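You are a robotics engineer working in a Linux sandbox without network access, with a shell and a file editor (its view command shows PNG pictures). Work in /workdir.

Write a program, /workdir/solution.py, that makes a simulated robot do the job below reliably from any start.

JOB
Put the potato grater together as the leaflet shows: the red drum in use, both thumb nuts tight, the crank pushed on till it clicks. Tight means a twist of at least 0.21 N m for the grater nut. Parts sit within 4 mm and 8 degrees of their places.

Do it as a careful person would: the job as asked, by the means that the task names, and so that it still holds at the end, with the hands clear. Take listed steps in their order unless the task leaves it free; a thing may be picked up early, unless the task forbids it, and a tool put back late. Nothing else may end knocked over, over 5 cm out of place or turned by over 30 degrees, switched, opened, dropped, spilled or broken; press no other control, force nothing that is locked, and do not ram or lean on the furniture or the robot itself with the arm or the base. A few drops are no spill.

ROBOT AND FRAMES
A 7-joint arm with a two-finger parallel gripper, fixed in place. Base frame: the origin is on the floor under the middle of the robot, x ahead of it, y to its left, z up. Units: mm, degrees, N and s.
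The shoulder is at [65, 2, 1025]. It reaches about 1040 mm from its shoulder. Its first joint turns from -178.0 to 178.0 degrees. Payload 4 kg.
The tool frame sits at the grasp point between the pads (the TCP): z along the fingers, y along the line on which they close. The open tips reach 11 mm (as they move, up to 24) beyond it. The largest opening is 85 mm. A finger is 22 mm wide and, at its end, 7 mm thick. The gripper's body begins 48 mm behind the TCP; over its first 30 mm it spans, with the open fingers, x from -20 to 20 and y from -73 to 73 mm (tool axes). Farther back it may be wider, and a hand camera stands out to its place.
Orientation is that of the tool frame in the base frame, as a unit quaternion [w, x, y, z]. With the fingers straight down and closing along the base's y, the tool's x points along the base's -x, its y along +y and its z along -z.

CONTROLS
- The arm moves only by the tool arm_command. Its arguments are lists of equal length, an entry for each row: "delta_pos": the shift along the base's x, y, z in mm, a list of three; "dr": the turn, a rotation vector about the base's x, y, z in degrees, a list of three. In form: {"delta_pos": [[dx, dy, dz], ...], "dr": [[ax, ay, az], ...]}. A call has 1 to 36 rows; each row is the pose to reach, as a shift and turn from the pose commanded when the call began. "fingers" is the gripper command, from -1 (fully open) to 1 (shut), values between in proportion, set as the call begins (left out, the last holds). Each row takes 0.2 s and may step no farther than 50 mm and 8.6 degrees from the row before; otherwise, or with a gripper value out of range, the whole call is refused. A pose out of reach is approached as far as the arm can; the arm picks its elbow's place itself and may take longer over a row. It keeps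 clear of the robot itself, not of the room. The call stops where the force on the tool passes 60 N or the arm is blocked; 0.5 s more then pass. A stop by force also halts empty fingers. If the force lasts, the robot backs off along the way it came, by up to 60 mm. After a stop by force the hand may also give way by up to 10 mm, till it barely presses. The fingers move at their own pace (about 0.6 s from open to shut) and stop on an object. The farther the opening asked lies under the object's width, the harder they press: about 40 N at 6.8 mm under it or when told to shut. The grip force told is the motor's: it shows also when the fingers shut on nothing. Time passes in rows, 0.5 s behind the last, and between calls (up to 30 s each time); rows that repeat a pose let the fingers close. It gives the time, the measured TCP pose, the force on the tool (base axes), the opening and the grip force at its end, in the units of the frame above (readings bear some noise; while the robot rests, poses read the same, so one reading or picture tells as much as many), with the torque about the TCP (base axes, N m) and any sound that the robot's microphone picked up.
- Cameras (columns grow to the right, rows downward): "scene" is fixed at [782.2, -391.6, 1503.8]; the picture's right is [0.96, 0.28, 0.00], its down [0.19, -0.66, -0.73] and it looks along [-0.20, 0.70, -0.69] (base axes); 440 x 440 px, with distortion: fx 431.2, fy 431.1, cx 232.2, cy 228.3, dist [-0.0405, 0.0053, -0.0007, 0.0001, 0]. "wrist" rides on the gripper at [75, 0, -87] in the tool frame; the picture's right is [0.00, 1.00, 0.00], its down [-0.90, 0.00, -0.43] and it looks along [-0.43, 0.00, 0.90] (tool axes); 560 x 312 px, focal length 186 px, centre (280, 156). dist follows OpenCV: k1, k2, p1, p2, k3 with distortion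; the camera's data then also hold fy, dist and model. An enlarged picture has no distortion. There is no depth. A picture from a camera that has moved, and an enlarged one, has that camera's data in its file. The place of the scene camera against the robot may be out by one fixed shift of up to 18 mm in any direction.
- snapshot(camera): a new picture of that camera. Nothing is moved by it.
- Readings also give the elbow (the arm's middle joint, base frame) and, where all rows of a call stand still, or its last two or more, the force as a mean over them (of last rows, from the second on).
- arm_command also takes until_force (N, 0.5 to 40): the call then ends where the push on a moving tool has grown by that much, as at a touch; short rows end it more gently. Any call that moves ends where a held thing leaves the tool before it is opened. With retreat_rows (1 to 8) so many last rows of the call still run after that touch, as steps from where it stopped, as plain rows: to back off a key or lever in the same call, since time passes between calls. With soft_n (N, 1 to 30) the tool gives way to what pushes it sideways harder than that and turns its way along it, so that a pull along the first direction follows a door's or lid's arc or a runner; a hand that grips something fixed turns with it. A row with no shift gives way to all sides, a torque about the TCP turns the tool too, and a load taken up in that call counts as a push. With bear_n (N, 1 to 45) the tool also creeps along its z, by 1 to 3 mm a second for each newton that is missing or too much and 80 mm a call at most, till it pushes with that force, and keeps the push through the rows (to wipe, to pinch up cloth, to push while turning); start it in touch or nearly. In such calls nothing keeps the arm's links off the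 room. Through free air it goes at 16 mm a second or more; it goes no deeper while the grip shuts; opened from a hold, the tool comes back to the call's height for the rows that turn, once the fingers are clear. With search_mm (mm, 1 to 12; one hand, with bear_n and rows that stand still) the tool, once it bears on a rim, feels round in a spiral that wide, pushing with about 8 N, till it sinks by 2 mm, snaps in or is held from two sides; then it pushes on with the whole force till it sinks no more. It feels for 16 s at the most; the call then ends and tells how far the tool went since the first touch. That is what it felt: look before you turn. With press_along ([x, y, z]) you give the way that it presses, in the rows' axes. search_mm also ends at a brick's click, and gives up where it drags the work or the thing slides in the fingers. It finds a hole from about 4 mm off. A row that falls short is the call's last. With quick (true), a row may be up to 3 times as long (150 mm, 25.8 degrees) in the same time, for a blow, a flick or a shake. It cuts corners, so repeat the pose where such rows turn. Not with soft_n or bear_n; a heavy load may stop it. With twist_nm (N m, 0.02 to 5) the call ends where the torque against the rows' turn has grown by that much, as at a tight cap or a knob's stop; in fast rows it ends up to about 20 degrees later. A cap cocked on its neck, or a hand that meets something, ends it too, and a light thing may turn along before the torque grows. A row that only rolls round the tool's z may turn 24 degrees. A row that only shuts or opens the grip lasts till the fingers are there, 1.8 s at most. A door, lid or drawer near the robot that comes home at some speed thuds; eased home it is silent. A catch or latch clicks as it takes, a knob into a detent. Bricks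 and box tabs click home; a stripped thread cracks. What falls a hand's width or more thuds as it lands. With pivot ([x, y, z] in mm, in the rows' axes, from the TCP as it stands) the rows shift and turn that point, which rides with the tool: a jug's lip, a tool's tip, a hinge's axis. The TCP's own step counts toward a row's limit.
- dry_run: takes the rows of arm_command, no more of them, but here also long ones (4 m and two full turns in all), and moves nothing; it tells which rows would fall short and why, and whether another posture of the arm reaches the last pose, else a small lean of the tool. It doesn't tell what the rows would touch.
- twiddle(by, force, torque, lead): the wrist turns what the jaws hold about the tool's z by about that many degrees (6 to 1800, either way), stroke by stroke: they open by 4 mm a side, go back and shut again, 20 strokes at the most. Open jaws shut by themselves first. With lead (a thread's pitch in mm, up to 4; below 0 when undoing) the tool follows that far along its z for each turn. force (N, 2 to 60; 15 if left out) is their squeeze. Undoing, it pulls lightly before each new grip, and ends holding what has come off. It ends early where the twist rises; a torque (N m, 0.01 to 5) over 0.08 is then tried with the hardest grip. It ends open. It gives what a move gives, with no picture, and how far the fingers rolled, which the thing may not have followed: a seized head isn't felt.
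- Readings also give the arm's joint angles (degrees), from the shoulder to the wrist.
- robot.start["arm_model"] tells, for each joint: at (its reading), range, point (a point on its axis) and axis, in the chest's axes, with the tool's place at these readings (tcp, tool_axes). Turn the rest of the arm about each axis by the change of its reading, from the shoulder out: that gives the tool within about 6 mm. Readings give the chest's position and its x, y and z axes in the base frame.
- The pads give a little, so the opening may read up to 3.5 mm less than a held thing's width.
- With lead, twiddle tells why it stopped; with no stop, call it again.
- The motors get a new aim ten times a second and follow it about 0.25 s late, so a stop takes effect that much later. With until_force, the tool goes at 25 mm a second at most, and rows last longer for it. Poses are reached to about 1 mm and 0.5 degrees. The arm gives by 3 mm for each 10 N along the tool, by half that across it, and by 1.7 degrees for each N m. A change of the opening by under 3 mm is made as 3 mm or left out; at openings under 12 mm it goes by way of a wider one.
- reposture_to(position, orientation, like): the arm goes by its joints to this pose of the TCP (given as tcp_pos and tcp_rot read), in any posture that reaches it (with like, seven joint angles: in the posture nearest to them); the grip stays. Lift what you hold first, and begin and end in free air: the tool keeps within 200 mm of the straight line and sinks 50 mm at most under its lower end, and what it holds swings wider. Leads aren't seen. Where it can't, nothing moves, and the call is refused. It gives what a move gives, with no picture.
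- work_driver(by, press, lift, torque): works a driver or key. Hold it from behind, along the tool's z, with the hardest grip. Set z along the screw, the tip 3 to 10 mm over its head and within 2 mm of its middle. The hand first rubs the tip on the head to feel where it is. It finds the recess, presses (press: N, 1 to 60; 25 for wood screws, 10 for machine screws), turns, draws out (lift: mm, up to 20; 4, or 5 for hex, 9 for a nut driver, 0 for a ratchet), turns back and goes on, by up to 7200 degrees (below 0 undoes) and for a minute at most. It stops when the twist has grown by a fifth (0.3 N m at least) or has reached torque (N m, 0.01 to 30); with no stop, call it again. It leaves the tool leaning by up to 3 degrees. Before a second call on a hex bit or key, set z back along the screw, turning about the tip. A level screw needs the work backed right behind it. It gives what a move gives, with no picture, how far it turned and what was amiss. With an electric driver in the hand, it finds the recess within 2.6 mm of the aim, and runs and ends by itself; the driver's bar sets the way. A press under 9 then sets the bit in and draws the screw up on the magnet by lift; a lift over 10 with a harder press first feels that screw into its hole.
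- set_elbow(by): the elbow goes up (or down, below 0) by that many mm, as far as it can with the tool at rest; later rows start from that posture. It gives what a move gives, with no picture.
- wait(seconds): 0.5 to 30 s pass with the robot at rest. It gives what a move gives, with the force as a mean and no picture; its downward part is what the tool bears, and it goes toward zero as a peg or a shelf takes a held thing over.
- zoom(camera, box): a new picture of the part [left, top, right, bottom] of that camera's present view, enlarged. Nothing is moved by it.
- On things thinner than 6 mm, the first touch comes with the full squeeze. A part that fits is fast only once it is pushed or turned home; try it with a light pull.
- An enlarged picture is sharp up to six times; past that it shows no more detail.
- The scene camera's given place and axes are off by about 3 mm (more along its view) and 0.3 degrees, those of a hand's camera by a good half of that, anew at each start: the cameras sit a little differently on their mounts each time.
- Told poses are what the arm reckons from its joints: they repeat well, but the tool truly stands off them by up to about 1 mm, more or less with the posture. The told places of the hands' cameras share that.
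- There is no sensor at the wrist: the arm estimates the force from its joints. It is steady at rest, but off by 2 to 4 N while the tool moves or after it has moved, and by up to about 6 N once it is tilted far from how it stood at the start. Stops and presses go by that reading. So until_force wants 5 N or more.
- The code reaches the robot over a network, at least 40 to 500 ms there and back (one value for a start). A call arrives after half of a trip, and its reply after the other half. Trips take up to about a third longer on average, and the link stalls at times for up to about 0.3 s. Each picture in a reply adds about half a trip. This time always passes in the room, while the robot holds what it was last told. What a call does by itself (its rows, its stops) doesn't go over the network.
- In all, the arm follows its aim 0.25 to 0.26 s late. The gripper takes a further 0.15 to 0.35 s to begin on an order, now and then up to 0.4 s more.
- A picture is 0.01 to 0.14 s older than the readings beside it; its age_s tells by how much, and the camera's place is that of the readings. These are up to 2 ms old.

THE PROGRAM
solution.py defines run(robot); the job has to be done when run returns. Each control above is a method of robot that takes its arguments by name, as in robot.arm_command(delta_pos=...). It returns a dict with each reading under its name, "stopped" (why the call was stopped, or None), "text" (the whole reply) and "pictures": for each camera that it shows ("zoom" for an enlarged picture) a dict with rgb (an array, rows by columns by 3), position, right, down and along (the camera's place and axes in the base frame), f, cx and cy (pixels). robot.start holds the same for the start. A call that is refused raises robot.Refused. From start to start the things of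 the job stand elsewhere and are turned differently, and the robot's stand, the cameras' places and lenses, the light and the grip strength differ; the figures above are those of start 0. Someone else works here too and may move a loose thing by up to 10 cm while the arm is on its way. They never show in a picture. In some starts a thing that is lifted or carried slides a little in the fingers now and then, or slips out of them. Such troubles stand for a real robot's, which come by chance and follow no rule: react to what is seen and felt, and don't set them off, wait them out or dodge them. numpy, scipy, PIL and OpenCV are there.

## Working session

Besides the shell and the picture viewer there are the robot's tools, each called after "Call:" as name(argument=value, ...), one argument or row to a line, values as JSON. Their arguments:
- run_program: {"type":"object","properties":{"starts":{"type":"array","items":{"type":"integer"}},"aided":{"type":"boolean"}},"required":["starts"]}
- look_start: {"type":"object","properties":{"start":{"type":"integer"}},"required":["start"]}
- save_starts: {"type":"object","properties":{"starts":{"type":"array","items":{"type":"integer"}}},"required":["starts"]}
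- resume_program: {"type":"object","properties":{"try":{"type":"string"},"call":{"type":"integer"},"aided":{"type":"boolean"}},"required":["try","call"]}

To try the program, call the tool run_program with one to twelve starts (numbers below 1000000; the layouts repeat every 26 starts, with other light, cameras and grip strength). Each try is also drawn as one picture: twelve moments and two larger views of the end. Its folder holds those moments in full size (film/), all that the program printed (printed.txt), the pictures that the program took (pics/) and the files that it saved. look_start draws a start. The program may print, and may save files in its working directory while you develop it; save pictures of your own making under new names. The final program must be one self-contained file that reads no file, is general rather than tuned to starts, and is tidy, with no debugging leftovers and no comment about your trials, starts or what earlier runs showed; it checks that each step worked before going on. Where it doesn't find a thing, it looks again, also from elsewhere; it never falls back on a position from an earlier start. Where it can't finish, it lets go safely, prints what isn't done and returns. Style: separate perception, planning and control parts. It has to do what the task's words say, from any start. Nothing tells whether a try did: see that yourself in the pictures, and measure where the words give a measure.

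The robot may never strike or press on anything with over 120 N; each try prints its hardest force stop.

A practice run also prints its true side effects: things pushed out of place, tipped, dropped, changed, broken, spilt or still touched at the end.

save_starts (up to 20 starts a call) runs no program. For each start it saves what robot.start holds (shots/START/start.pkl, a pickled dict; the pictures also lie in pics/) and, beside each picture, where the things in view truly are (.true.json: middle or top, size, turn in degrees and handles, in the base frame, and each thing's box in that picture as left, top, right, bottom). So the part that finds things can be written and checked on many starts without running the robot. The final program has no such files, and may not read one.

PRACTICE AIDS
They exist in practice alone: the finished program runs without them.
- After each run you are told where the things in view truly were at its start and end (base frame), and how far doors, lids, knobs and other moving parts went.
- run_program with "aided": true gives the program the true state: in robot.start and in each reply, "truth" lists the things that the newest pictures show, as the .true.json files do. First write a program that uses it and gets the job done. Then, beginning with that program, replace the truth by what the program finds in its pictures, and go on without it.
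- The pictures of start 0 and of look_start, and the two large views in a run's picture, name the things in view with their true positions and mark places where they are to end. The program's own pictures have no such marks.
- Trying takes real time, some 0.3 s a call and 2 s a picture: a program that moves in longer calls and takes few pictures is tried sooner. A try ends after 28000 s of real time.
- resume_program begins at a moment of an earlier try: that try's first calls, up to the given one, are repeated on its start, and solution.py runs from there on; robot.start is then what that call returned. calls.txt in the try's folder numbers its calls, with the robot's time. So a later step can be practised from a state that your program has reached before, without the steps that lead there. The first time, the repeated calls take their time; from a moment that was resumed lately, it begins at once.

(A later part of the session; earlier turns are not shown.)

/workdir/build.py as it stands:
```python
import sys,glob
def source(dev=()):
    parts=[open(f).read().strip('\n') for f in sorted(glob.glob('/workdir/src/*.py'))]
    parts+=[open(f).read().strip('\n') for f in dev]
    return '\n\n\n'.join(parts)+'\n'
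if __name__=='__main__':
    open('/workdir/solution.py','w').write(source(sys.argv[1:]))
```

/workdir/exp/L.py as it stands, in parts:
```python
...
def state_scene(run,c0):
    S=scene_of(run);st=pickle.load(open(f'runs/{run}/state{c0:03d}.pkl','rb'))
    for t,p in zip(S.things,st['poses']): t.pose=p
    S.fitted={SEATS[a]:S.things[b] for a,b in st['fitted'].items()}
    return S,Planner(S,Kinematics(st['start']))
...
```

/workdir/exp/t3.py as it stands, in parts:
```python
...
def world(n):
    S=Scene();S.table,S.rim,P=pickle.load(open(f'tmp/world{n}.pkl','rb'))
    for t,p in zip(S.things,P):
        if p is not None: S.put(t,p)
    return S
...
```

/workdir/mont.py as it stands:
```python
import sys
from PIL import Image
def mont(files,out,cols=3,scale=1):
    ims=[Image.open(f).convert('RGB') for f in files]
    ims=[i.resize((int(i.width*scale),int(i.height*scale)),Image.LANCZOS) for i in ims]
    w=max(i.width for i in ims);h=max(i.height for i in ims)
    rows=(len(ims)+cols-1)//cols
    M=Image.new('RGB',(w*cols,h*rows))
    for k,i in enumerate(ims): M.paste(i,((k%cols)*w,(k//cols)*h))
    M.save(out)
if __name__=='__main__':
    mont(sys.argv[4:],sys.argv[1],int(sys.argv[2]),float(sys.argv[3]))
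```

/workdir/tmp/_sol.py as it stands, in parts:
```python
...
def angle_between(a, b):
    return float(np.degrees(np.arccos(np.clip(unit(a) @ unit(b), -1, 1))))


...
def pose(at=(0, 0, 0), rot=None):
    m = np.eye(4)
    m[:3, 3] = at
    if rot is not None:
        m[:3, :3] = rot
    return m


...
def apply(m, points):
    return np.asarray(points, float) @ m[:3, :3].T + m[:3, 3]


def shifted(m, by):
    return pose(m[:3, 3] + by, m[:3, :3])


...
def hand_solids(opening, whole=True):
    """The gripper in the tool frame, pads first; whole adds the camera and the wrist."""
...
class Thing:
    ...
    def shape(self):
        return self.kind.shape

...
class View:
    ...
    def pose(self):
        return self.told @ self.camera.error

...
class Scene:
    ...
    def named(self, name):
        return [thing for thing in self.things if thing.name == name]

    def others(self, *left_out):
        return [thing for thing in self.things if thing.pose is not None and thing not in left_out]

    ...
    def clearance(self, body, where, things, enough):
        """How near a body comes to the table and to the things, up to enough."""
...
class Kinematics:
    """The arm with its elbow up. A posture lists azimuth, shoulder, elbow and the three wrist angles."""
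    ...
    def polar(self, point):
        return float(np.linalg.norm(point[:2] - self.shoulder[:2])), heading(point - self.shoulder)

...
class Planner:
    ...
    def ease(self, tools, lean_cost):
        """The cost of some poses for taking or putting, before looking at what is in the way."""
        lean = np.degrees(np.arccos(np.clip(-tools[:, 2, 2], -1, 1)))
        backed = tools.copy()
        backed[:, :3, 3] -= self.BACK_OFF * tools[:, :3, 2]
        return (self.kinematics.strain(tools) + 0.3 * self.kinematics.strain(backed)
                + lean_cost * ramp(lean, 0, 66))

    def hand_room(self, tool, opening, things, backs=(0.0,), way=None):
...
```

```bash
cd /workdir && cat dev/hooks.py exp/L.py exp/t3.py lg.py resume.py; ls runs/016_start11 runs/016_start2 | head -80; cat runs/016_start11/calls.txt | tail -8 | cut -c1-300; free -m; nproc
```

```text
import pickle, time, traceback
from PIL import Image
np.set_printoptions(legacy='1.25', precision=1, suppress=True, linewidth=200)
DEV = dict(calls=0, t=0, job=None, truth=[], n=0, state=None, t0=time.time())
LOG = open('log.txt', 'w')
def log(*a):
    print(f"[{DEV['calls']} {DEV['t']:.0f}s]", *a, file=LOG, flush=True)
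class Proxy:
    def __init__(s, r): s.r = r; s.Refused = r.Refused; s.start = r.start
    def __getattr__(s, name):
        def f(**k):
            DEV['calls'] += 1
            r = getattr(s.r, name)(**k)
            DEV['t'] = r.get('time_s', DEV['t'])
            if 'truth' in r: DEV['truth'] = r['truth']
            if name != 'zoom':
                o = {a: (np.round(b, 2).tolist() if a != 'like' else '') for a, b in k.items() if a not in ('delta_pos', 'dr', 'position', 'orientation')}
                extra = [l for l in r['text'].split('\n') if l.split(':')[0] not in ('time_s', 'tcp_pos', 'tcp_rot', 'contact_force', 'torque', 'width', 'finger_force', 'joint angles', 'elbow', 'chest position', 'chest axes', "joints allow a turn about the tool's z of", 'mean force') and l.strip()]
                log('  .', name[:7], len(k.get('dr', ())), o or '', r['tcp_pos'], 'F', r['contact_force'], 'M', r['torque'], 'w', r['width'], 'q', np.round(r['joint angles']).astype(int), '|'.join(extra)[:330])
            return r
        return f
def _wrap(cls, name, before=None, after=None):
    old = getattr(cls, name)
    def new(self, *a, **k):
        try: before and before(self, *a, **k)
        except Exception: log('HOOK', traceback.format_exc()[-300:])
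        r = old(self, *a, **k)
        try: after and after(self, r, *a, **k)
        except Exception: log('HOOK', traceback.format_exc()[-300:])
        return r
    setattr(cls, name, new)
def _draw(v, shape, where):
    im = v.rgb.copy()
    P = apply(where, shape.seen_edges(apply(inverse(where), v.eye), 300)[0]); P = P[v.shows(P, [])]
    for x, y in v.project(P)[0].round().astype(int): im[y, x] = (0, 255, 255)
    return im
def _save(tag, views, shape, where):
    DEV['n'] += 1
    ims = [_draw(v, shape, where) if where is not None else v.rgb for v in views]
    Image.fromarray(np.hstack(ims)).save(f"o{DEV['calls']:03d}_{tag.replace(' ', '')}.jpg", quality=90)
def _name(shape):
    return next(t.name for t in DEV['job'].scene.things if t.shape is shape)
def _rel(m):
    b = DEV['job'].scene.base.pose; r = inverse(b) @ m
    return f"{r[:3, 3]} z{r[:3, 2].round(2).tolist()} x{r[:3, 0].round(2).tolist()}"
def _fs(f): return 'None' if f is None else f"q{f.quality:.2f} e{f.edges:.2f} c{f.colour:.2f} s{f.shown:.1f}"
_refine = refine
def refine(shape, start, views, screens, span=3.0, give=FREE, *a, **k):
    f = _refine(shape, start, views, screens, span, give, *a, **k)
    import sys
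    who = sys._getframe(1).f_code.co_name
    if who == 'fit': who = sys._getframe(2).f_code.co_name
    if who not in ('best', '<listcomp>', '<genexpr>', 'polish', 'find_on_shaft', 'review', 'fit_held', 'square_up', 'calibrate') and give is not HELD:
        log(who, _name(shape), _fs(f), 'moved', apply(f.pose, shape.middle) - apply(start, shape.middle), rotvec(f.pose[:3, :3] @ start[:3, :3].T), _rel(f.pose))
        _save(who + '_' + _name(shape), views[-2:] if who != 'take' else views[-1:], shape, f.pose)
    elif who == 'review' and f.quality < .62: log(who, _name(shape), _fs(f))
    return f
TRUE = {'plate':'side plate','block':'bearing block','yellow drum':'fine drum','blue drum':'medium drum','red drum':'coarse drum','dish':'catch dish','chute':'feed chute','pusher':'potato pusher','brush':'drum brush','nut':'grater nut','crank':'grater crank', 'base': 'grater base'}
HELDS = []
def _err(name, shape, where, axes=np.eye(3)):
    c = apply(where, shape.middle); L = [t for t in DEV['truth'] if t['name'] == TRUE.get(name)]
    if not L: return ''
    t = min(L, key=lambda t: np.linalg.norm(c - t['centre']))
    return f"err{axes.T @ (c - t['centre'])} t{angle_between(where[:3, 2], Z) - t['tilt']:.0f}"
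def _held(self, r, thing, gripped, view):
    f, slid = r; T = view.tool[:3, :3]
    log('held', thing.name, 'SLID' * slid, _fs(f), 'moved', T.T @ (apply(f.pose, thing.shape.middle) - apply(gripped, thing.shape.middle)), T.T @ rotvec(f.pose[:3, :3] @ gripped[:3, :3].T), _err(thing.name, thing.shape, f.pose, T))
    _save('held_' + thing.name, [view], thing.shape, f.pose)
    HELDS.append((DEV['calls'], self.things.index(thing), gripped, [t.pose for t in self.things]))
_wrap(Scene, 'fit_held', after=_held)
_wrap(Scene, 'square_up', after=lambda s, r, t, v: log('square', t.name, round(t.tilt, 1), _err(t.name, t.shape, t.pose)))
def _best(self, f, *a):
    if len(self.views) <= 2 or f is None or f.quality < .6: log('search', _name(self.shape), len(self.views), _fs(f), (apply(f.pose, self.shape.middle), round(angle_between(f.pose[:3, 2], Z)), _rel(f.pose) if DEV['job'].scene.base.pose is not None else '') if f else '')
    if len(self.views) <= 2: _save('search_' + _name(self.shape), self.views, self.shape, f and f.pose)
_wrap(Search, 'best', after=_best)
def _move(self, m, thing, *a, **k):
    if isinstance(m, tuple): m = m[0]
    log('PLAN', thing.name, m and (m.seat.name, round(m.cost, 1), 'open', m.opening, 'w', m.hold.width, 'tcp', m.hold.tool[:3, 3], 'lean', m.pick is not None and round(angle_between(m.pick[:3, 2], -Z)), round(angle_between((m.goal @ m.hold.tool)[:3, 2], -Z))))
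_wrap(Planner, 'next_move', after=_move)
_wrap(Planner, 'aside', after=_move)
_wrap(Planner, 'placing', after=_move)
_wrap(Planner, 'in_the_way', after=lambda s, r, *a: r and log('INTHEWAY', [t.name for t in r]))
_wrap(Scene, 'calibrate', after=lambda s, *a: log('CAL', s.camera.error[:3, 3], rotvec(s.camera.error[:3, :3]).round(2).tolist(), s.table, s.base.middle))
_wrap(Fitter, 'slide_in', after=lambda s, r, home, seat, *a, **k: log('INSERT', seat.name, 'short', round(s.short_of(home, seat), 1)))
_wrap(Seat, 'misfit', after=lambda s, r, t: log('MISFIT', t.name, np.round(r, 1)) if r[1] < 30 else None)
def _snap(self, *a, **k):
    S = self.scene
    st = dict(table=S.table, rim=S.rim, poses=[t.pose for t in S.things], fitted={SEATS.index(a): S.things.index(b) for a, b in S.fitted.items()}, balance=S.camera.balance, error=S.camera.error, facing=self.watcher.facing, fast=[S.things.index(t) for t in self.fitter.fast], mount=self.arm.mount, start={k: DEV['start'][k] for k in ('arm_model', 'chest position')}, cam=(self.arm.focal, self.arm.centre, self.arm.frame))
    pickle.dump(st, open(f"state{DEV['calls']:03d}.pkl", 'wb'))
    log('STEP', a[0].name if a else '')
_wrap(Job, 'complete', before=_snap, after=lambda s, *a: DEV['truth'] and truth(s))
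_view_init = View.__init__
VIEWS = []
def _vi(self, picture, tool, opening, camera):
    _view_init(self, picture, tool, opening, camera)
    VIEWS.append((DEV['calls'], dict({k: v for k, v in picture.items() if k != 'rgb'}, png=cv2.imencode('.png', picture['rgb'])[1] if DEV.get('keep', 1) else None), tool, opening, DEV['truth']))
View.__init__ = _vi
_sb = Setback.__init__
def _sbi(self, *a): _sb(self, *a); log('SETBACK', *a)
Setback.__init__ = _sbi
def make_job(robot):
    st = DEV['state']
    if st is None:
        job = Job(Proxy(robot), robot.start); DEV['job'] = job; DEV['start'] = robot.start
        return job
    start = dict(robot.start, **st['start'])
    start['pictures'] = {'wrist': dict(position=np.zeros(3), right=X, down=Y, along=Z, f=st['cam'][0], cx=st['cam'][1][0], cy=st['cam'][1][1], rgb=np.zeros((312, 560, 3), np.uint8))}
    start['pictures']['scene'] = start['pictures']['wrist']
    job = Job(Proxy(robot), start); DEV['job'] = job; S = job.scene; DEV['start'] = start
    S.table, S.rim, S.camera.balance, S.camera.error, job.watcher.facing, job.arm.mount = (st[k] for k in ('table', 'rim', 'balance', 'error', 'facing', 'mount'))
    for t, p in zip(S.things, st['poses']): t.pose = p
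    S.fitted = {SEATS[a]: S.things[b] for a, b in st['fitted'].items()}
    job.watcher.survey = lambda: None
    job.fitter.fast = {S.things[k] for k in st.get('fast', [])}
    return job
def main(job): job.run()
def run(robot):
    try:
        main(make_job(robot))
    except Exception:
        log(traceback.format_exc()); print('CRASH')
    finally:
        try: _snap(DEV['job'])
        except Exception: pass
        pickle.dump(VIEWS, open('views.pkl', 'wb')); pickle.dump(HELDS, open('helds.pkl', 'wb'))
        log('real', round(time.time() - DEV['t0']), 'cpu', round(time.process_time()))
def truth(job, final=False):
    T = job.arm.robot.r.snapshot(camera='scene').get('truth', []); DEV['calls'] += 1
    T = T + [t for t in DEV['truth'] if not any(t['name'] == u['name'] and np.linalg.norm(np.subtract(t['centre'], u['centre'])) < 20 for u in T)]
    names = {'plate':'side plate','block':'bearing block','yellow drum':'fine drum','blue drum':'medium drum','red drum':'coarse drum','dish':'catch dish','chute':'feed chute','pusher':'potato pusher','brush':'drum brush','nut':'grater nut','crank':'grater crank'}
    B = [t for t in T if t['name'] == 'grater base']
    if B: DEV['base'] = B[0]
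    if 'base' not in DEV: return
    b = job.scene.base.pose; out = []; worst = 0
    off = apply(b, job.scene.base.shape.middle) - DEV['base']['centre'] + (0, 0, -.5)
    for step, thing in job.scene.fitted.items():
        c = apply(b @ step.pose, thing.shape.middle) - off
        L = [t for t in T if t['name'] == names[step.name]]
        if not L: out.append(step.name + '?'); continue
        t = min(L, key=lambda t: np.linalg.norm(c - t['centre'])); d = b[:3, :3].T @ (t['centre'] - c); tilt = min(t['tilt'], abs(t['tilt'] - 90))
        worst = max(worst, np.linalg.norm(d))
        if np.linalg.norm(d) > 2 or tilt > 2: out.append(f"{step.name}{d}t{tilt}")
    log('TRUTH', len(job.scene.fitted), f'worst {worst:.1f}', 'baseoff', off, ' '.join(out))
exec(open('/workdir/exp/lib.py').read());exec(open('/workdir/exp/dbg.py').read())
import glob
def load_views(run,cam):
    out=[]
    for rec in pickle.load(open(f'runs/{run}/views.pkl','rb')):
        c,p,tool,op=rec[:4]
        v=View(dict(p,rgb=cv2.imdecode(p['png'],1)),tool,op,cam);v.call=c;v.age=p.get('age_s');v.rec=rec;out.append(v)
    return out
def scene_of(run):
    st=pickle.load(open(sorted(glob.glob(f'runs/{run}/state*.pkl'))[0],'rb'));S=Scene();S.camera.balance,S.camera.error,S.table,S.rim=st['balance'],st['error'],st['table'],st['rim'];return S
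def herr(th,P,v):
    c=apply(P,th.shape.middle);L=[t for t in v.rec[4] if t['name']==TRUE[th.name]]
    if not L: return None
    t=min(L,key=lambda t:np.linalg.norm(c-t['centre']));return np.r_[v.tool[:3,:3].T@(c-t['centre']),angle_between(P[:3,2],Z)-t['tilt']]
def state_scene(run,c0):
    S=scene_of(run);st=pickle.load(open(f'runs/{run}/state{c0:03d}.pkl','rb'))
    for t,p in zip(S.things,st['poses']): t.pose=p
    S.fitted={SEATS[a]:S.things[b] for a,b in st['fitted'].items()}
    return S,Planner(S,Kinematics(st['start']))
def fs(f): return 'None' if f is None else f"q{f.quality:.2f} e{f.edges:.2f} c{f.colour:.2f} s{f.shown:.1f}"
exec(open('/workdir/exp/lib.py').read());exec(open('/workdir/exp/dbg.py').read())
def world(n):
    S=Scene();S.table,S.rim,P=pickle.load(open(f'tmp/world{n}.pkl','rb'))
    for t,p in zip(S.things,P):
        if p is not None: S.put(t,p)
    return S
if __name__=='__main__':
  for n in map(int,sys.argv[1:]):
    S=world(n);K=Kinematics(pickle.load(open(f'shots/{n}/start.pkl','rb')));P=Planner(S,K);t0=time.time();out=f'{n}:'
    if len(sys.argv)==2: print({t.name:len(t.kind.holds) for t in S.things},apply(inverse(S.named('parts board')[0].pose),apply(S.named('red drum')[0].pose,58*Z)))
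    for s0 in SEATS:
        seat=s0.on(S.base);th=Job.choose(type('J',(),dict(scene=S,planner=P)),s0)
        if th.pose is None: out+=' MISSING';continue
        for k in range(3):
            t=time.time();m,c=P.next_move(th,seat)
            for o in P.in_the_way(th,seat,c):
                a=P.aside(o);out+=f' <{o.name} in way: {a and a.seat.name}>'
                if a: S.put(o,a.goal);m,c=P.next_move(th,seat);break
            if m is None: out+=f' **{th.name} NONE**';break
            put=m.goal@m.hold.tool
            out+=f' {th.name[:3]}{"" if m.seat is seat else ">"+m.seat.name}({m.cost:.0f},{angle_between(m.pick[:3,2],-Z):.0f},{angle_between(put[:3,2],-Z):.0f})'+(f'[{time.time()-t:.0f}s]' if time.time()-t>3 else '')
            S.put(th,m.goal)
            if m.seat is seat: break
        S.put(th,seat.pose);S.fitted[s0]=th
    print(out,f'{time.time()-t0:.0f}s')
# lg.py RUN [from [to]] [-a]: compact log
import sys,re,glob
a=[x for x in sys.argv[1:] if x[0]!='-']; allp='-a' in sys.argv
for f in sorted(glob.glob(f'runs/{a[0]}/log.txt')):
    print('==',f)
    lo=int(a[1]) if len(a)>1 else 0; hi=int(a[2]) if len(a)>2 else 10**9
    L=open(f).read().split('\n')
    if '-t' in sys.argv: L=[l for l in L if l.startswith('[')][-lo:]; lo=0
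    for l in L:
        m=re.match(r'\[(\d+) (\d+)s\] (.*)',l)
        if not m:
            if len(a)==1: print(l[:200])
            continue
        n=int(m[1]); s=m[3]
        if not lo<=n<=hi: continue
        if s.startswith('  .'):
            if 'set_elb' in s and 'stopped' not in s: continue
            if not allp and not re.search(r'\] \S*(heard|stopped|out of|sank|search|felt)|heard|bear_n',s): continue
            s=re.sub(r' M \[[^]]*\]','',s); s=s.replace('arm_com','').replace('the force on the tool changed by as much as was asked; the commanded pose now lies on the row\'s line, as far along as the tool got','touch')
            if '-q' not in sys.argv: s=re.sub(r' q \[[^]]*\]','',s)
        if '-b' in sys.argv and re.match(r'take|review|search',s) and not re.search(r'q0\.[0-6]|None',s): continue
        if '-s' in sys.argv and not re.match(r'SETBACK|PLAN|TRUTH|INTHEWAY|HOOK|real|Trace',s): continue
        s=re.sub(r' x\[[^]]*\]','',s); s=re.sub(r'array\(|np.float64','',s); s=re.sub(r'\s+',' ',s).replace('[ ','[').replace(', ',' ').replace("'",'')
        print(n,s[:170] if s[1]!="." else s[:260])
# resume.py TRY CALL [dev files]: builds solution.py with the job's state at that call
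import sys,pickle,base64,build
raw=open(f'runs/{sys.argv[1]}/state{int(sys.argv[2]):03d}.pkl','rb').read()
open('solution.py','w').write(build.source(['dev/hooks.py']+sys.argv[3:])+f"\nimport base64\nDEV['state']=pickle.loads(base64.b64decode({base64.b64encode(raw)!r}));DEV['calls']={int(sys.argv[2])}\n")
runs/016_start11:
calls.txt
film
film.png
log.txt
pics
printed.txt
solution.py

runs/016_start2:
calls.txt
film
film.png
helds.pkl
log.txt
o082_search_plate.jpg
o085_take_plate.jpg
o090_held_plate.jpg
o094_held_plate.jpg
o095_sight_base.jpg
o097_held_plate.jpg
o098_sight_base.jpg
o109_search_plate.jpg
o116_search_plate.jpg
o119_take_plate.jpg
o124_held_plate.jpg
o126_held_plate.jpg
o127_sight_base.jpg
o129_held_plate.jpg
o130_sight_base.jpg
o142_search_plate.jpg
o150_search_dish.jpg
o154_take_dish.jpg
o159_held_dish.jpg
o161_held_dish.jpg
o162_sight_base.jpg
o164_held_dish.jpg
o165_sight_base.jpg
o167_held_dish.jpg
o168_sight_base.jpg
o179_search_dish.jpg
o187_search_reddrum.jpg
o190_take_reddrum.jpg
o195_held_reddrum.jpg
o198_held_reddrum.jpg
o199_sight_base.jpg
o201_held_reddrum.jpg
o202_sight_base.jpg
o204_held_reddrum.jpg
o205_sight_base.jpg
o215_search_reddrum.jpg
o223_search_block.jpg
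o226_take_block.jpg
o231_held_block.jpg
o234_held_block.jpg
o235_sight_base.jpg
o237_held_block.jpg
o238_sight_base.jpg
o240_held_block.jpg
o241_sight_base.jpg
o254_search_block.jpg
o261_search_block.jpg
o265_take_block.jpg
o270_held_block.jpg
o272_held_block.jpg
o274_held_block.jpg
o276_held_block.jpg
o288_search_block.jpg
o292_take_block.jpg
o297_held_block.jpg
o300_held_block.jpg
o301_sight_base.jpg
o303_held_block.jpg
o304_sight_base.jpg
o306_held_block.jpg
o307_sight_base.jpg
o319_search_block.jpg
o326_search_chute.jpg
o329_take_chute.jpg
o334_held_chute.jpg
67 67.7 s zoom
68 68.0 s zoom
69 68.3 s zoom
70 70.5 s arm_command
71 70.7 s zoom
72 71.1 s zoom
73 71.4 s zoom
74 71.7 s zoom
               total        used        free      shared  buff/cache   available
Mem:            3984         340        3674          13         187        3643
Swap:              0           0           0
2
```

```bash
cd /workdir && cat runs/016_start11/printed.txt; tail -12 runs/016_start11/log.txt | cut -c1-250; for r in runs/016_start*; do echo $r; tail -1 $r/log.txt | cut -c1-200; grep -m2 STEP $r/log.txt; done; ls -la runs/016_start11 runs/016_start11/pics | head -30; cat exp/lib.py exp/dbg.py
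```

```text
[37 40s]   . set_elb 0 {'by': 120} [491.7, -231.0, 954.2] F [-2.1, 1.0, 0.7] M [-0.19, -0.51, 0.12] w 85.0 q [-41  31 -21  85  12  67  -9] out of reach, approached as far as the arm can: row 1
[39 44s]   . arm_com 15  [474.2, -158.0, 943.0] F [-0.6, 1.5, 0.9] M [-0.19, -0.09, 0.0] w 85.0 q [-71  42 -57  92   9  64  89] 
[40 46s]   . set_elb 0 {'by': 120} [474.4, -157.8, 943.0] F [-1.3, 1.8, 0.8] M [-0.41, -0.24, -0.08] w 85.0 q [-52  31 -22  93 -15  65 111] out of reach, approached as far as the arm can: row 1
[42 48s]   . arm_com 5  [469.1, -173.2, 956.0] F [-0.6, 1.1, -0.6] M [-0.16, -0.17, 0.0] w 85.0 q [-32  24 -13  94   6  63  89] 
[43 48s] CAL [-0.7 -0.1  0.8] [0.01, 0.0, 0.0] 741.3007627834982 [ 456.2 -213.   808.8]
[44 52s]   . arm_com 11  [595.8, 162.0, 1088.9] F [-0.5, 1.0, 0.4] M [-0.05, -0.26, 0.04] w 85.0 q [  8  38 -23  47  14  97  82] 
[45 54s]   . set_elb 0 {'by': 120} [595.7, 161.6, 1089.0] F [0.3, 1.6, 0.1] M [-0.18, -0.12, -0.02] w 85.0 q [14 36 -6 47  3 96 88] out of reach, approached as far as the arm can: row 1
[50 57s]   . arm_com 6  [619.3, -32.3, 1089.6] F [-0.4, 1.1, 1.4] M [-0.25, -0.08, 0.19] w 85.0 q [-4 36 -2 48  1 96 90] 
[55 61s]   . arm_com 6  [575.4, -219.0, 1090.4] F [-0.6, 1.5, 0.0] M [-0.28, -0.14, -0.07] w 85.0 q [-22  36   3  48  -1  96  91] 
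[60 64s]   . arm_com 6  [467.6, -383.5, 1089.1] F [0.1, 2.0, -0.1] M [-0.27, -0.05, 0.08] w 85.0 q [-40  36   9  48  -6  97  93] 
[65 67s]   . arm_com 6  [312.7, -499.8, 1089.5] F [0.1, 0.1, 0.3] M [0.04, -0.04, 0.14] w 85.0 q [-58  36  14  48  -8  96  94] 
[70 70s]   . arm_com 6  [126.3, -556.0, 1090.1] F [0.6, -0.4, -0.3] M [0.02, -0.01, 0.13] w 85.0 q [-76  36  18  49 -10  96  96] 
runs/016_start0
[238 344s] real 589 cpu 73
[73 65s] STEP plate
[108 140s] STEP plate
runs/016_start11
[70 70s]   . arm_com 6  [126.3, -556.0, 1090.1] F [0.6, -0.4, -0.3] M [0.02, -0.01, 0.13] w 85.0 q [-76  36  18  49 -10  96  96] 
runs/016_start12
[338 498s] real 798 cpu 92
[73 66s] STEP plate
[106 119s] STEP plate
runs/016_start2
[624 1401s] real 1699 cpu 109
[75 84s] STEP plate
[110 178s] STEP plate
runs/016_start4
[715 1420s] real 1658 cpu 120
[74 65s] STEP plate
[108 153s] STEP plate
runs/016_start5
[622 1321s] real 1707 cpu 103
[75 66s] STEP plate
[108 127s] STEP plate
runs/016_start6
[334 511s] real 730 cpu 94
[74 74s] STEP plate
[109 163s] STEP plate
runs/016_start7
[495 916s] real 1216 cpu 102
[73 72s] STEP plate
[107 164s] STEP plate
runs/016_start8
[539 915s] real 1229 cpu 118
[73 79s] STEP plate
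[106 145s] STEP plate
runs/016_start9
[649 1498s] real 1765 cpu 108
[75 88s] STEP plate
[110 182s] STEP plate
runs/016_start11:
total 1296
drwxr-xr-x  4 agent agent    4096 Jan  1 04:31 .
drwxr-xr-x 49 agent agent    4096 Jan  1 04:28 ..
-rw-r--r--  1 agent agent    1232 Jan  1  1970 calls.txt
drwxr-xr-x  2 agent agent    4096 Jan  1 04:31 film
-rw-r--r--  1 agent agent 1172886 Jan  1  1970 film.png
-rw-r--r--  1 agent agent    2996 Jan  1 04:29 log.txt
drwxr-xr-x  2 agent agent    4096 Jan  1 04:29 pics
-rw-r--r--  1 agent agent       0 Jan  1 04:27 printed.txt
-rw-r--r--  1 agent agent  122953 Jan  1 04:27 solution.py

runs/016_start11/pics:
total 13660
drwxr-xr-x 2 agent agent   4096 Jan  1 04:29 .
drwxr-xr-x 4 agent agent   4096 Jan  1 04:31 ..
-rw-r--r-- 1 agent agent    276 Jan  1  1970 000_scene.json
-rw-r--r-- 1 agent agent 268782 Jan  1  1970 000_scene.png
-rw-r--r-- 1 agent agent    193 Jan  1  1970 000_wrist.json
-rw-r--r-- 1 agent agent 259791 Jan  1  1970 000_wrist.png
-rw-r--r-- 1 agent agent    197 Jan  1  1970 003_zoom.json
-rw-r--r-- 1 agent agent 232534 Jan  1  1970 003_zoom.png
-rw-r--r-- 1 agent agent    197 Jan  1  1970 004_zoom.json
-rw-r--r-- 1 agent agent 241849 Jan  1  1970 004_zoom.png
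-rw-r--r-- 1 agent agent    195 Jan  1  1970 006_zoom.json
-rw-r--r-- 1 agent agent 238149 Jan  1  1970 006_zoom.png
-rw-r--r-- 1 agent agent    195 Jan  1  1970 007_zoom.json
-rw-r--r-- 1 agent agent 251755 Jan  1  1970 007_zoom.png
-rw-r--r-- 1 agent agent    195 Jan  1  1970 009_zoom.json
-rw-r--r-- 1 agent agent 242059 Jan  1  1970 009_zoom.png
import os
os.environ['OMP_NUM_THREADS']=os.environ['OPENBLAS_NUM_THREADS']='1'
import sys,pickle,time,json
sys.path.insert(0,'/workdir')
import build
open('/workdir/tmp/_sol.py','w').write(build.source())
exec(compile(build.source(),'/workdir/tmp/_sol.py','exec'))
cv2.setNumThreads(1)
from PIL import Image
np.set_printoptions(precision=2,suppress=True,linewidth=170)
def save(ims,out,cols):
    h=max(i.shape[0] for i in ims);w=max(i.shape[1] for i in ims)
    ims=[np.pad(i,((0,h-i.shape[0]),(0,w-i.shape[1]),(0,0))) for i in ims]
    while len(ims)%cols: ims.append(np.zeros_like(ims[0]))
    Image.fromarray(np.vstack([np.hstack(ims[i:i+cols]) for i in range(0,len(ims),cols)])).save(out)
def overlay(v,things,sc=1,col=(255,0,255)):
    im=cv2.resize(v.rgb,None,fx=sc,fy=sc,interpolation=cv2.INTER_CUBIC)
    for t in things:
        if t.pose is None: continue
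        P=apply(t.pose,t.shape.seen_edges(apply(inverse(t.pose),v.eye),400)[0]);P=P[v.shows(P,[o for o in things if o is not t and o.pose is not None])]
        for u in v.project(P)[0]:
            x,y=((u+.5)*sc-.5).round().astype(int);im[y:y+1+(sc>1.5),x:x+1+(sc>1.5)]=col
    return im
def crop(v,t,size=240,pad=1.25):
    u=v.project(apply(t.pose,t.shape.corners))[0];c=(u.min(0)+u.max(0))/2;r=(u.max(0)-u.min(0)).max()/2*pad;sc=size/2/r
    im=cv2.warpAffine(v.rgb,np.array([[sc,0,size/2-c[0]*sc],[0,sc,size/2-c[1]*sc]]),(size,size),flags=cv2.INTER_CUBIC)
    for u in v.project(apply(t.pose,t.shape.seen_edges(apply(inverse(t.pose),v.eye),250)[0]))[0]:
        x,y=((u-c)*sc+size/2).round().astype(int)
        if 0<=x<size-1 and 0<=y<size-1: im[y:y+1,x:x+1]=(0,255,255)
    return im
TRUE={'base':'grater base','plate':'side plate','block':'bearing block','yellow drum':'fine drum','blue drum':'medium drum','red drum':'coarse drum','dish':'catch dish','chute':'feed chute','pusher':'potato pusher','brush':'drum brush','nut':'grater nut','crank':'grater crank','parts board':'parts board','socket board':'socket board'}
def versus(kname,kind,M,truth):
    c=apply(M,kind.shape.middle);L=[t for t in truth if t['name']==TRUE.get(kname)]
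    if not L: return None
    t=min(L,key=lambda t:np.linalg.norm(t['centre']-c));tilt=angle_between(M[:3,2],Z)
    per=360/max(kind.spin,1);dy=(heading(M[:3,0])-t['yaw']+per/2)%per-per/2 if kind.spin and t['tilt']<30 else 0
    return c-t['centre'],tilt-t['tilt'],dy,t['tilt']
def quat(q): return Rotation.from_quat(np.roll(q,-1)).as_matrix()
def load_survey(n):
    views,truth=pickle.load(open(f'/workdir/runs/006_start{n}/data.pkl','rb'))
    cam=Camera();pics=[stitch(t) for t,_ in views];cam.balance_on_table([p['rgb'] for p in pics])
    truth=truth+json.load(open(f'/workdir/shots/{n}/pics/000_scene.true.json'))['things']
    return [View(p,pose(r['tcp_pos'],quat(r['tcp_rot'])),r['width'],cam) for p,(_,r) in zip(pics,views)],cam,truth
```

```bash
cd /workdir && cat > exp/w1.py <<'EOF'
exec(open('/workdir/exp/L.py').read())
cases=[('016_start0',238,'plate'),('016_start6',334,'yellow drum'),('016_start7',495,'nut'),('016_start8',539,'block'),('016_start12',338,'block')]
for run,c,name in cases:
    S,P=state_scene(run,c)
    for th in S.named(name):
        if th in S.fitted.values() or th.pose is None: continue
        out,az=P.kinematics.polar(th.middle)
        near=[(o.name,round(S.clearance(th.shape,shifted(th.pose,300*Z),[Thing(o.name,o.kind,shifted(o.pose,300*Z))],99))) for o in S.others(th)]
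        print(run,name,th.middle,'out',round(out),'up',th.pose[2,:3],'tilt',round(th.tilt),[n for n in near if n[1]<60])
        rows=[]
        things=S.others(th)
        for h in th.kind.holds:
            for tw in th.kind.twins:
                T=th.pose@tw@h.tool
                e=P.ease(T[None],6)[0]
                if np.isfinite(e):
                    r0=P.hand_room(T,h.width,things,(0,15,35),-Z); r1=P.hand_room(T,min(85,max(16,h.width+8)),things,(0,12,25,45)); r2=P.hand_room(T,min(85,max(16,h.width+8)),[th],(0,12,25))
                    rows.append((min(r0,r1,r2),r0,r1,r2,e,h.width,angle_between(T[:3,2],-Z),apply(T,hand_solids(round(h.width)).vertices)[:,2].min()-S.table))
        rows.sort(reverse=True);print('  feasible ease',len(rows));[print('   ',np.round(r,1)) for r in rows[:4]]
EOF
python3 exp/w1.py
```

```text
016_start0 plate [458.36 354.22 783.37] out 533 up [-0.  1.  0.] tilt 0 [('base', 1), ('blue drum', 53), ('plate', 35)]
  feasible ease 0
016_start6 yellow drum [413.48 276.63 790.13] out 449 up [-0.   0.8  0.6] tilt 37 [('base', 0), ('socket board', 1), ('blue drum', 47), ('plate', 43), ('plate', 55), ('brush', 58)]
  feasible ease 469
    [ 4.2  7.   7.   4.2  0.1 54.   8.1 32.2]
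    [ 4.2  4.6  4.6  4.2  3.9 54.  34.5 17.3]
    [ 4.2  7.   7.   4.2  1.9 54.  34.5 17.3]
    [ 4.2  7.   7.   4.2  0.1 54.   6.9 32.4]
016_start7 nut [893.36  52.66 749.59] out 835 up [-0. -0.  1.] tilt 0 [('parts board', 2)]
  feasible ease 178
    [ 0.7  0.7  0.7  3.9  2.8 27.7 45.   3.3]
    [ 0.7  0.7  0.7  3.9  2.8 27.7 45.   3.3]
    [ 0.7  0.7  0.7  1.7  2.8 27.7 45.   1.2]
    [ 0.7  0.7  0.7  1.7  2.8 27.7 45.   1.2]
016_start8 block [ 734.86 -118.52  753.04] out 685 up [0. 1. 0.] tilt 0 [('parts board', 13)]
  feasible ease 72
    [ 4.   4.9  5.2  4.   1.3 18.  30.   4.9]
    [ 4.   4.9  5.2  4.   1.3 18.  30.   4.9]
    [ 4.   6.1  6.5  4.   3.3 18.   0.   6.1]
    [ 4.   6.1  6.5  4.   3.3 18.   0.   6.1]
016_start12 block [ 774.47 -147.98  749.25] out 730 up [-1.  0. -0.] tilt 0 [('parts board', 8)]
  feasible ease 56
    [ 1.9  3.3  1.9  4.   0.6 25.  15.   4.5]
    [ 1.9  3.3  1.9  4.   0.6 25.  15.   4.5]
    [ 1.9  3.3  1.9  4.   0.6 25.  15.   4.5]
    [ 1.9  3.3  1.9  4.   0.6 25.  15.   4.5]
016_start12 block [ 645.87 -195.5   749.54] out 618 up [1.   0.03 0.  ] tilt 2 [('parts board', 16)]
  feasible ease 104
    [ 4.   7.   7.   4.   0.3 24.  15.   9.2]
    [ 4.   7.   7.   4.   0.3 24.  15.   9.2]
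    [ 4.   7.   7.   4.   0.  24.   1.6 12.1]
    [ 4.   7.   7.   4.   0.  24.   1.6 12.1]
```

```bash
cd /workdir && ls runs/016_start0/film; for s in 0 6 7 8 12; do ls runs/016_start$s/o*search* | tail -1; done; python3 mont.py tmp/m.png 1 0.62 $(for s in 0 6 7 8 12; do ls runs/016_start$s/o*search* | tail -1; done)
```

```text
00_0s.png
01_26s.png
02_48s.png
03_77s.png
04_98s.png
05_118s.png
06_141s.png
07_166s.png
08_201s.png
09_252s.png
10_301s.png
11_344s.png
runs/016_start0/o235_search_plate.jpg
runs/016_start6/o331_search_yellowdrum.jpg
runs/016_start7/o492_search_nut.jpg
runs/016_start8/o536_search_block.jpg
runs/016_start12/o335_search_block.jpg
```

View /workdir/tmp/m.png

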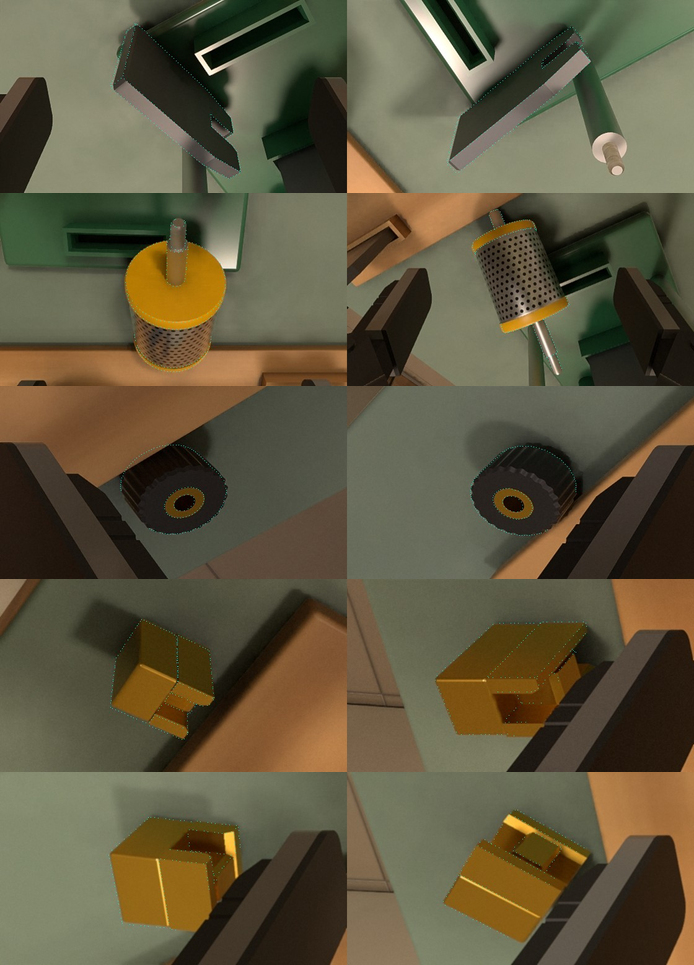

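```bash
cd /workdir && cat > exp/w2.py <<'EOF'
exec(open('/workdir/exp/t3.py').read().split("if __name__")[0])
for n in range(13):
    S=world(n);K=Kinematics(pickle.load(open(f'shots/{n}/start.pkl','rb')));out=f'{n}: base{round(K.polar(S.base.middle)[0])}'
    for t in S.things:
        if not t.kind.grips: continue
        if t.pose is None: out+=f' {t.name}?';continue
        up=t.pose[2,:3];r=t.rest;low=apply(t.pose,t.shape.corners)[:,2].min()-S.table
        a=('XYZ'[np.abs(r).argmax()] if t.kind.spin or abs(r[2])>.5 else 'X');a=('-' if r[np.abs(r).argmax()]<0 and (a=='Z') else '')+a
        normal = (a=='Z' and t.name not in('red drum','crank')) or (t.name=='red drum' and a=='X') or (t.name=='crank' and a=='Y')
        if not normal or t.tilt>8 or low<5 or K.polar(t.middle)[0]>720: out+=f' {t.name[:5]}({a},t{t.tilt:.0f},h{low:.0f},r{K.polar(t.middle)[0]:.0f})'
    print(out)
EOF
python3 exp/w2.py; python3 exp/t3.py 0 1 2 3 4 5 6 7 8 9 10 11 12
```

```text
0: base592 chute(Z,t0,h10,r787) pushe(Z,t15,h1,r694) nut(Z,t2,h9,r894) block(X,t2,h1,r587) block(Z,t3,h10,r818)
1: base365 chute(Z,t1,h7,r725) crank(Y,t33,h5,r565) nut(Z,t20,h1,r711) nut(X,t43,h1,r668) block(Z,t14,h13,r629) block(Z,t17,h9,r623)
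2: base313 yello(X,t1,h10,r437) nut(Z,t1,h9,r749) block(X,t1,h1,r594)
3: base446 yello(X,t0,h1,r681) nut(X,t39,h-1,r689) nut(Z,t2,h9,r735)
4: base444 yello(X,t0,h-2,r564) nut(Z,t2,h9,r832) block(Z,t1,h-0,r809)
5: base479 nut(Z,t21,h-6,r798)
6: base496 blue (Z,t30,h9,r524) yello(X,t36,h0,r449) nut(Z,t2,h10,r840) block(Z,t35,h7,r658) block(Z,t9,h5,r605)
7: base541 chute(Z,t0,h10,r728) nut(Z,t3,h8,r767) nut(Z,t4,h-1,r833) block(Z,t18,h1,r801)
8: base564 yello(X,t9,h2,r665) nut(Z,t5,h9,r766) nut(Z,t5,h11,r818) block(Y,t2,h-1,r686)
9: base389 yello(X,t0,h1,r630) nut(Z,t17,h0,r689) block(Z,t32,h-1,r730) block(X,t36,h11,r627)
10: base414 dish(Z,t15,h0,r381) nut(Z,t21,h-1,r758)
11: base450 blue (X,t41,h-0,r508) nut(Z,t5,h6,r738) nut(X,t40,h-2,r835) block(Z,t7,h1,r724) block(Z,t9,h5,r664)
12: base491 blue (X,t0,h9,r552) yello(X,t1,h10,r511) dish(-Z,t3,h9,r422) nut(Z,t6,h8,r787) nut(Z,t3,h9,r819) block(X,t3,h-1,r618) block(X,t8,h-6,r732)
0: pla(0,0,0) pla(0,0,0) dis(1,1,0) red(1,14,15) blo>spot(1,2,0) blo(11,45,45) blo>spot(4,18,15) blo(3,0,0) chu(2,15,15) nut(0,3,0) nut>spot(9,43,45) nut(0,0,0) <blue drum in way: socket> cra(6,2,0) pus(1,1,15) bru(0,0,0) blu(0,0,0) yel(0,1,0) 8s
1: pla(0,0,0) pla(0,0,0) dis(2,0,0) red(2,20,15) blo(3,14,0) blo(3,17,0) chu(1,15,15) nut>spot(4,16,30) nut(1,0,0) nut>spot(6,2,45) nut(0,0,0) cra(10,33,0) pus(0,1,0) bru(0,1,0) blu(0,0,0) yel(0,0,0) 5s
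2: pla(1,15,15) pla(2,15,15) dis(2,0,0) red(1,15,15) blo(3,2,0) blo(12,44,45) chu(0,0,0) nut(0,2,0) nut>spot(2,14,15) nut(1,0,0) cra(5,0,0) pus(0,1,0) bru(0,7,0) blu(1,0,0) yel(14,32,60) 4s
3: pla(0,0,0) pla(0,0,0) dis(1,1,0) red(1,15,15) blo(3,1,0) blo(3,4,0) chu(0,0,0) nut>spot(7,13,45) nut(0,0,0) nut>spot(2,14,15) nut(0,0,0) cra(3,1,30) pus(0,0,0) bru(0,0,0) blu(0,0,0) yel>cradle(1,15,0) yel(12,45,45) 4s
4: pla(1,15,15) pla(1,15,15) dis(2,0,0) red(1,16,15) blo(3,3,0) blo(7,14,15) chu(1,0,0) nut(1,1,0) nut>spot(4,28,30) nut(0,0,0) <blue drum in way: socket> cra(5,0,0) pus(0,1,0) bru(0,0,0) blu(0,0,0) yel(10,60,30) 4s
5: pla(0,0,0) pla(2,0,0) dis(1,0,0) red(1,14,15) blo(3,1,0) blo(3,4,0) chu(0,0,0) nut(0,4,0) nut>spot(10,24,45) nut(1,0,0) cra(4,2,15) pus(0,1,0) bru(0,4,0) blu(0,1,0) yel(0,1,0) 3s
6: pla(0,0,0) <yellow drum in way: None> **plate NONE** dis(1,0,0) red(1,16,15) blo(3,9,0) blo(5,26,15) chu(1,15,15) nut(0,4,0) nut>spot(5,28,30) nut(1,0,0) <yellow drum in way: cradle> cra(5,2,0) pus(0,1,0) <blue drum in way: socket> bru(0,6,0) blu(0,0,0) yel>socket(11,30,60) yel(0,0,0) 4s
7: pla(0,0,0) pla(0,0,0) dis(1,1,0) red(1,14,15) blo(3,1,0) blo(3,18,0) chu(1,15,15) nut>spot(2,13,15) nut(0,0,0) **nut NONE** cra(5,1,0) pus(0,0,0) bru(0,6,0) blu(0,1,0) yel(9,45,45) 3s
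8: pla(0,0,0) pla(0,1,0) dis(1,1,0) red(1,15,15) blo(4,2,0) **block NONE** chu(1,15,15) nut>spot(3,20,15) nut(0,0,0) nut>spot(5,25,30) nut(0,0,0) cra(4,15,15) pus(0,1,0) bru(0,2,0) blu(0,0,0) yel(13,41,60) 4s
9: pla(1,15,15) pla(1,15,15) dis(1,0,0) red(1,16,15) blo(5,40,15) blo>spot(5,14,45) blo(3,0,0) chu(0,0,0) nut(0,3,0) nut>spot(2,8,15) nut(0,0,0) cra(3,1,30) pus(0,1,0) bru(0,0,0) blu(0,0,0) yel>cradle(1,0,15) yel(17,61,30) 4s
10: pla(0,0,0) pla(1,15,15) dis(2,15,0) red(1,16,15) blo(3,2,0) blo(3,7,0) chu(0,0,0) nut(2,2,0) nut>spot(5,15,30) nut(0,0,0) cra(4,13,15) pus(0,1,0) bru(0,1,0) blu(0,0,0) yel(0,0,0) 3s
11: pla(0,0,0) pla(1,1,0) dis(2,4,0) red(1,17,15) blo(3,9,0) blo(4,13,15) chu(0,0,0) nut(3,5,0) **nut NONE** cra(4,5,30) <blue drum in way: cradle> pus(0,1,0) bru(0,1,0) blu(17,33,60) yel(0,1,0) 3s
12: pla(0,0,0) pla(0,0,0) dis>spot(9,31,60) **dish NONE** red(2,14,15) blo>spot(8,43,45) blo(3,0,0) **block NONE** chu(1,15,15) nut>spot(4,24,30) nut(1,0,0) nut>spot(4,27,30) nut(1,0,0) cra(4,12,15) pus(0,1,0) bru(0,1,0) blu(11,33,60) yel(7,61,30) 7s
```

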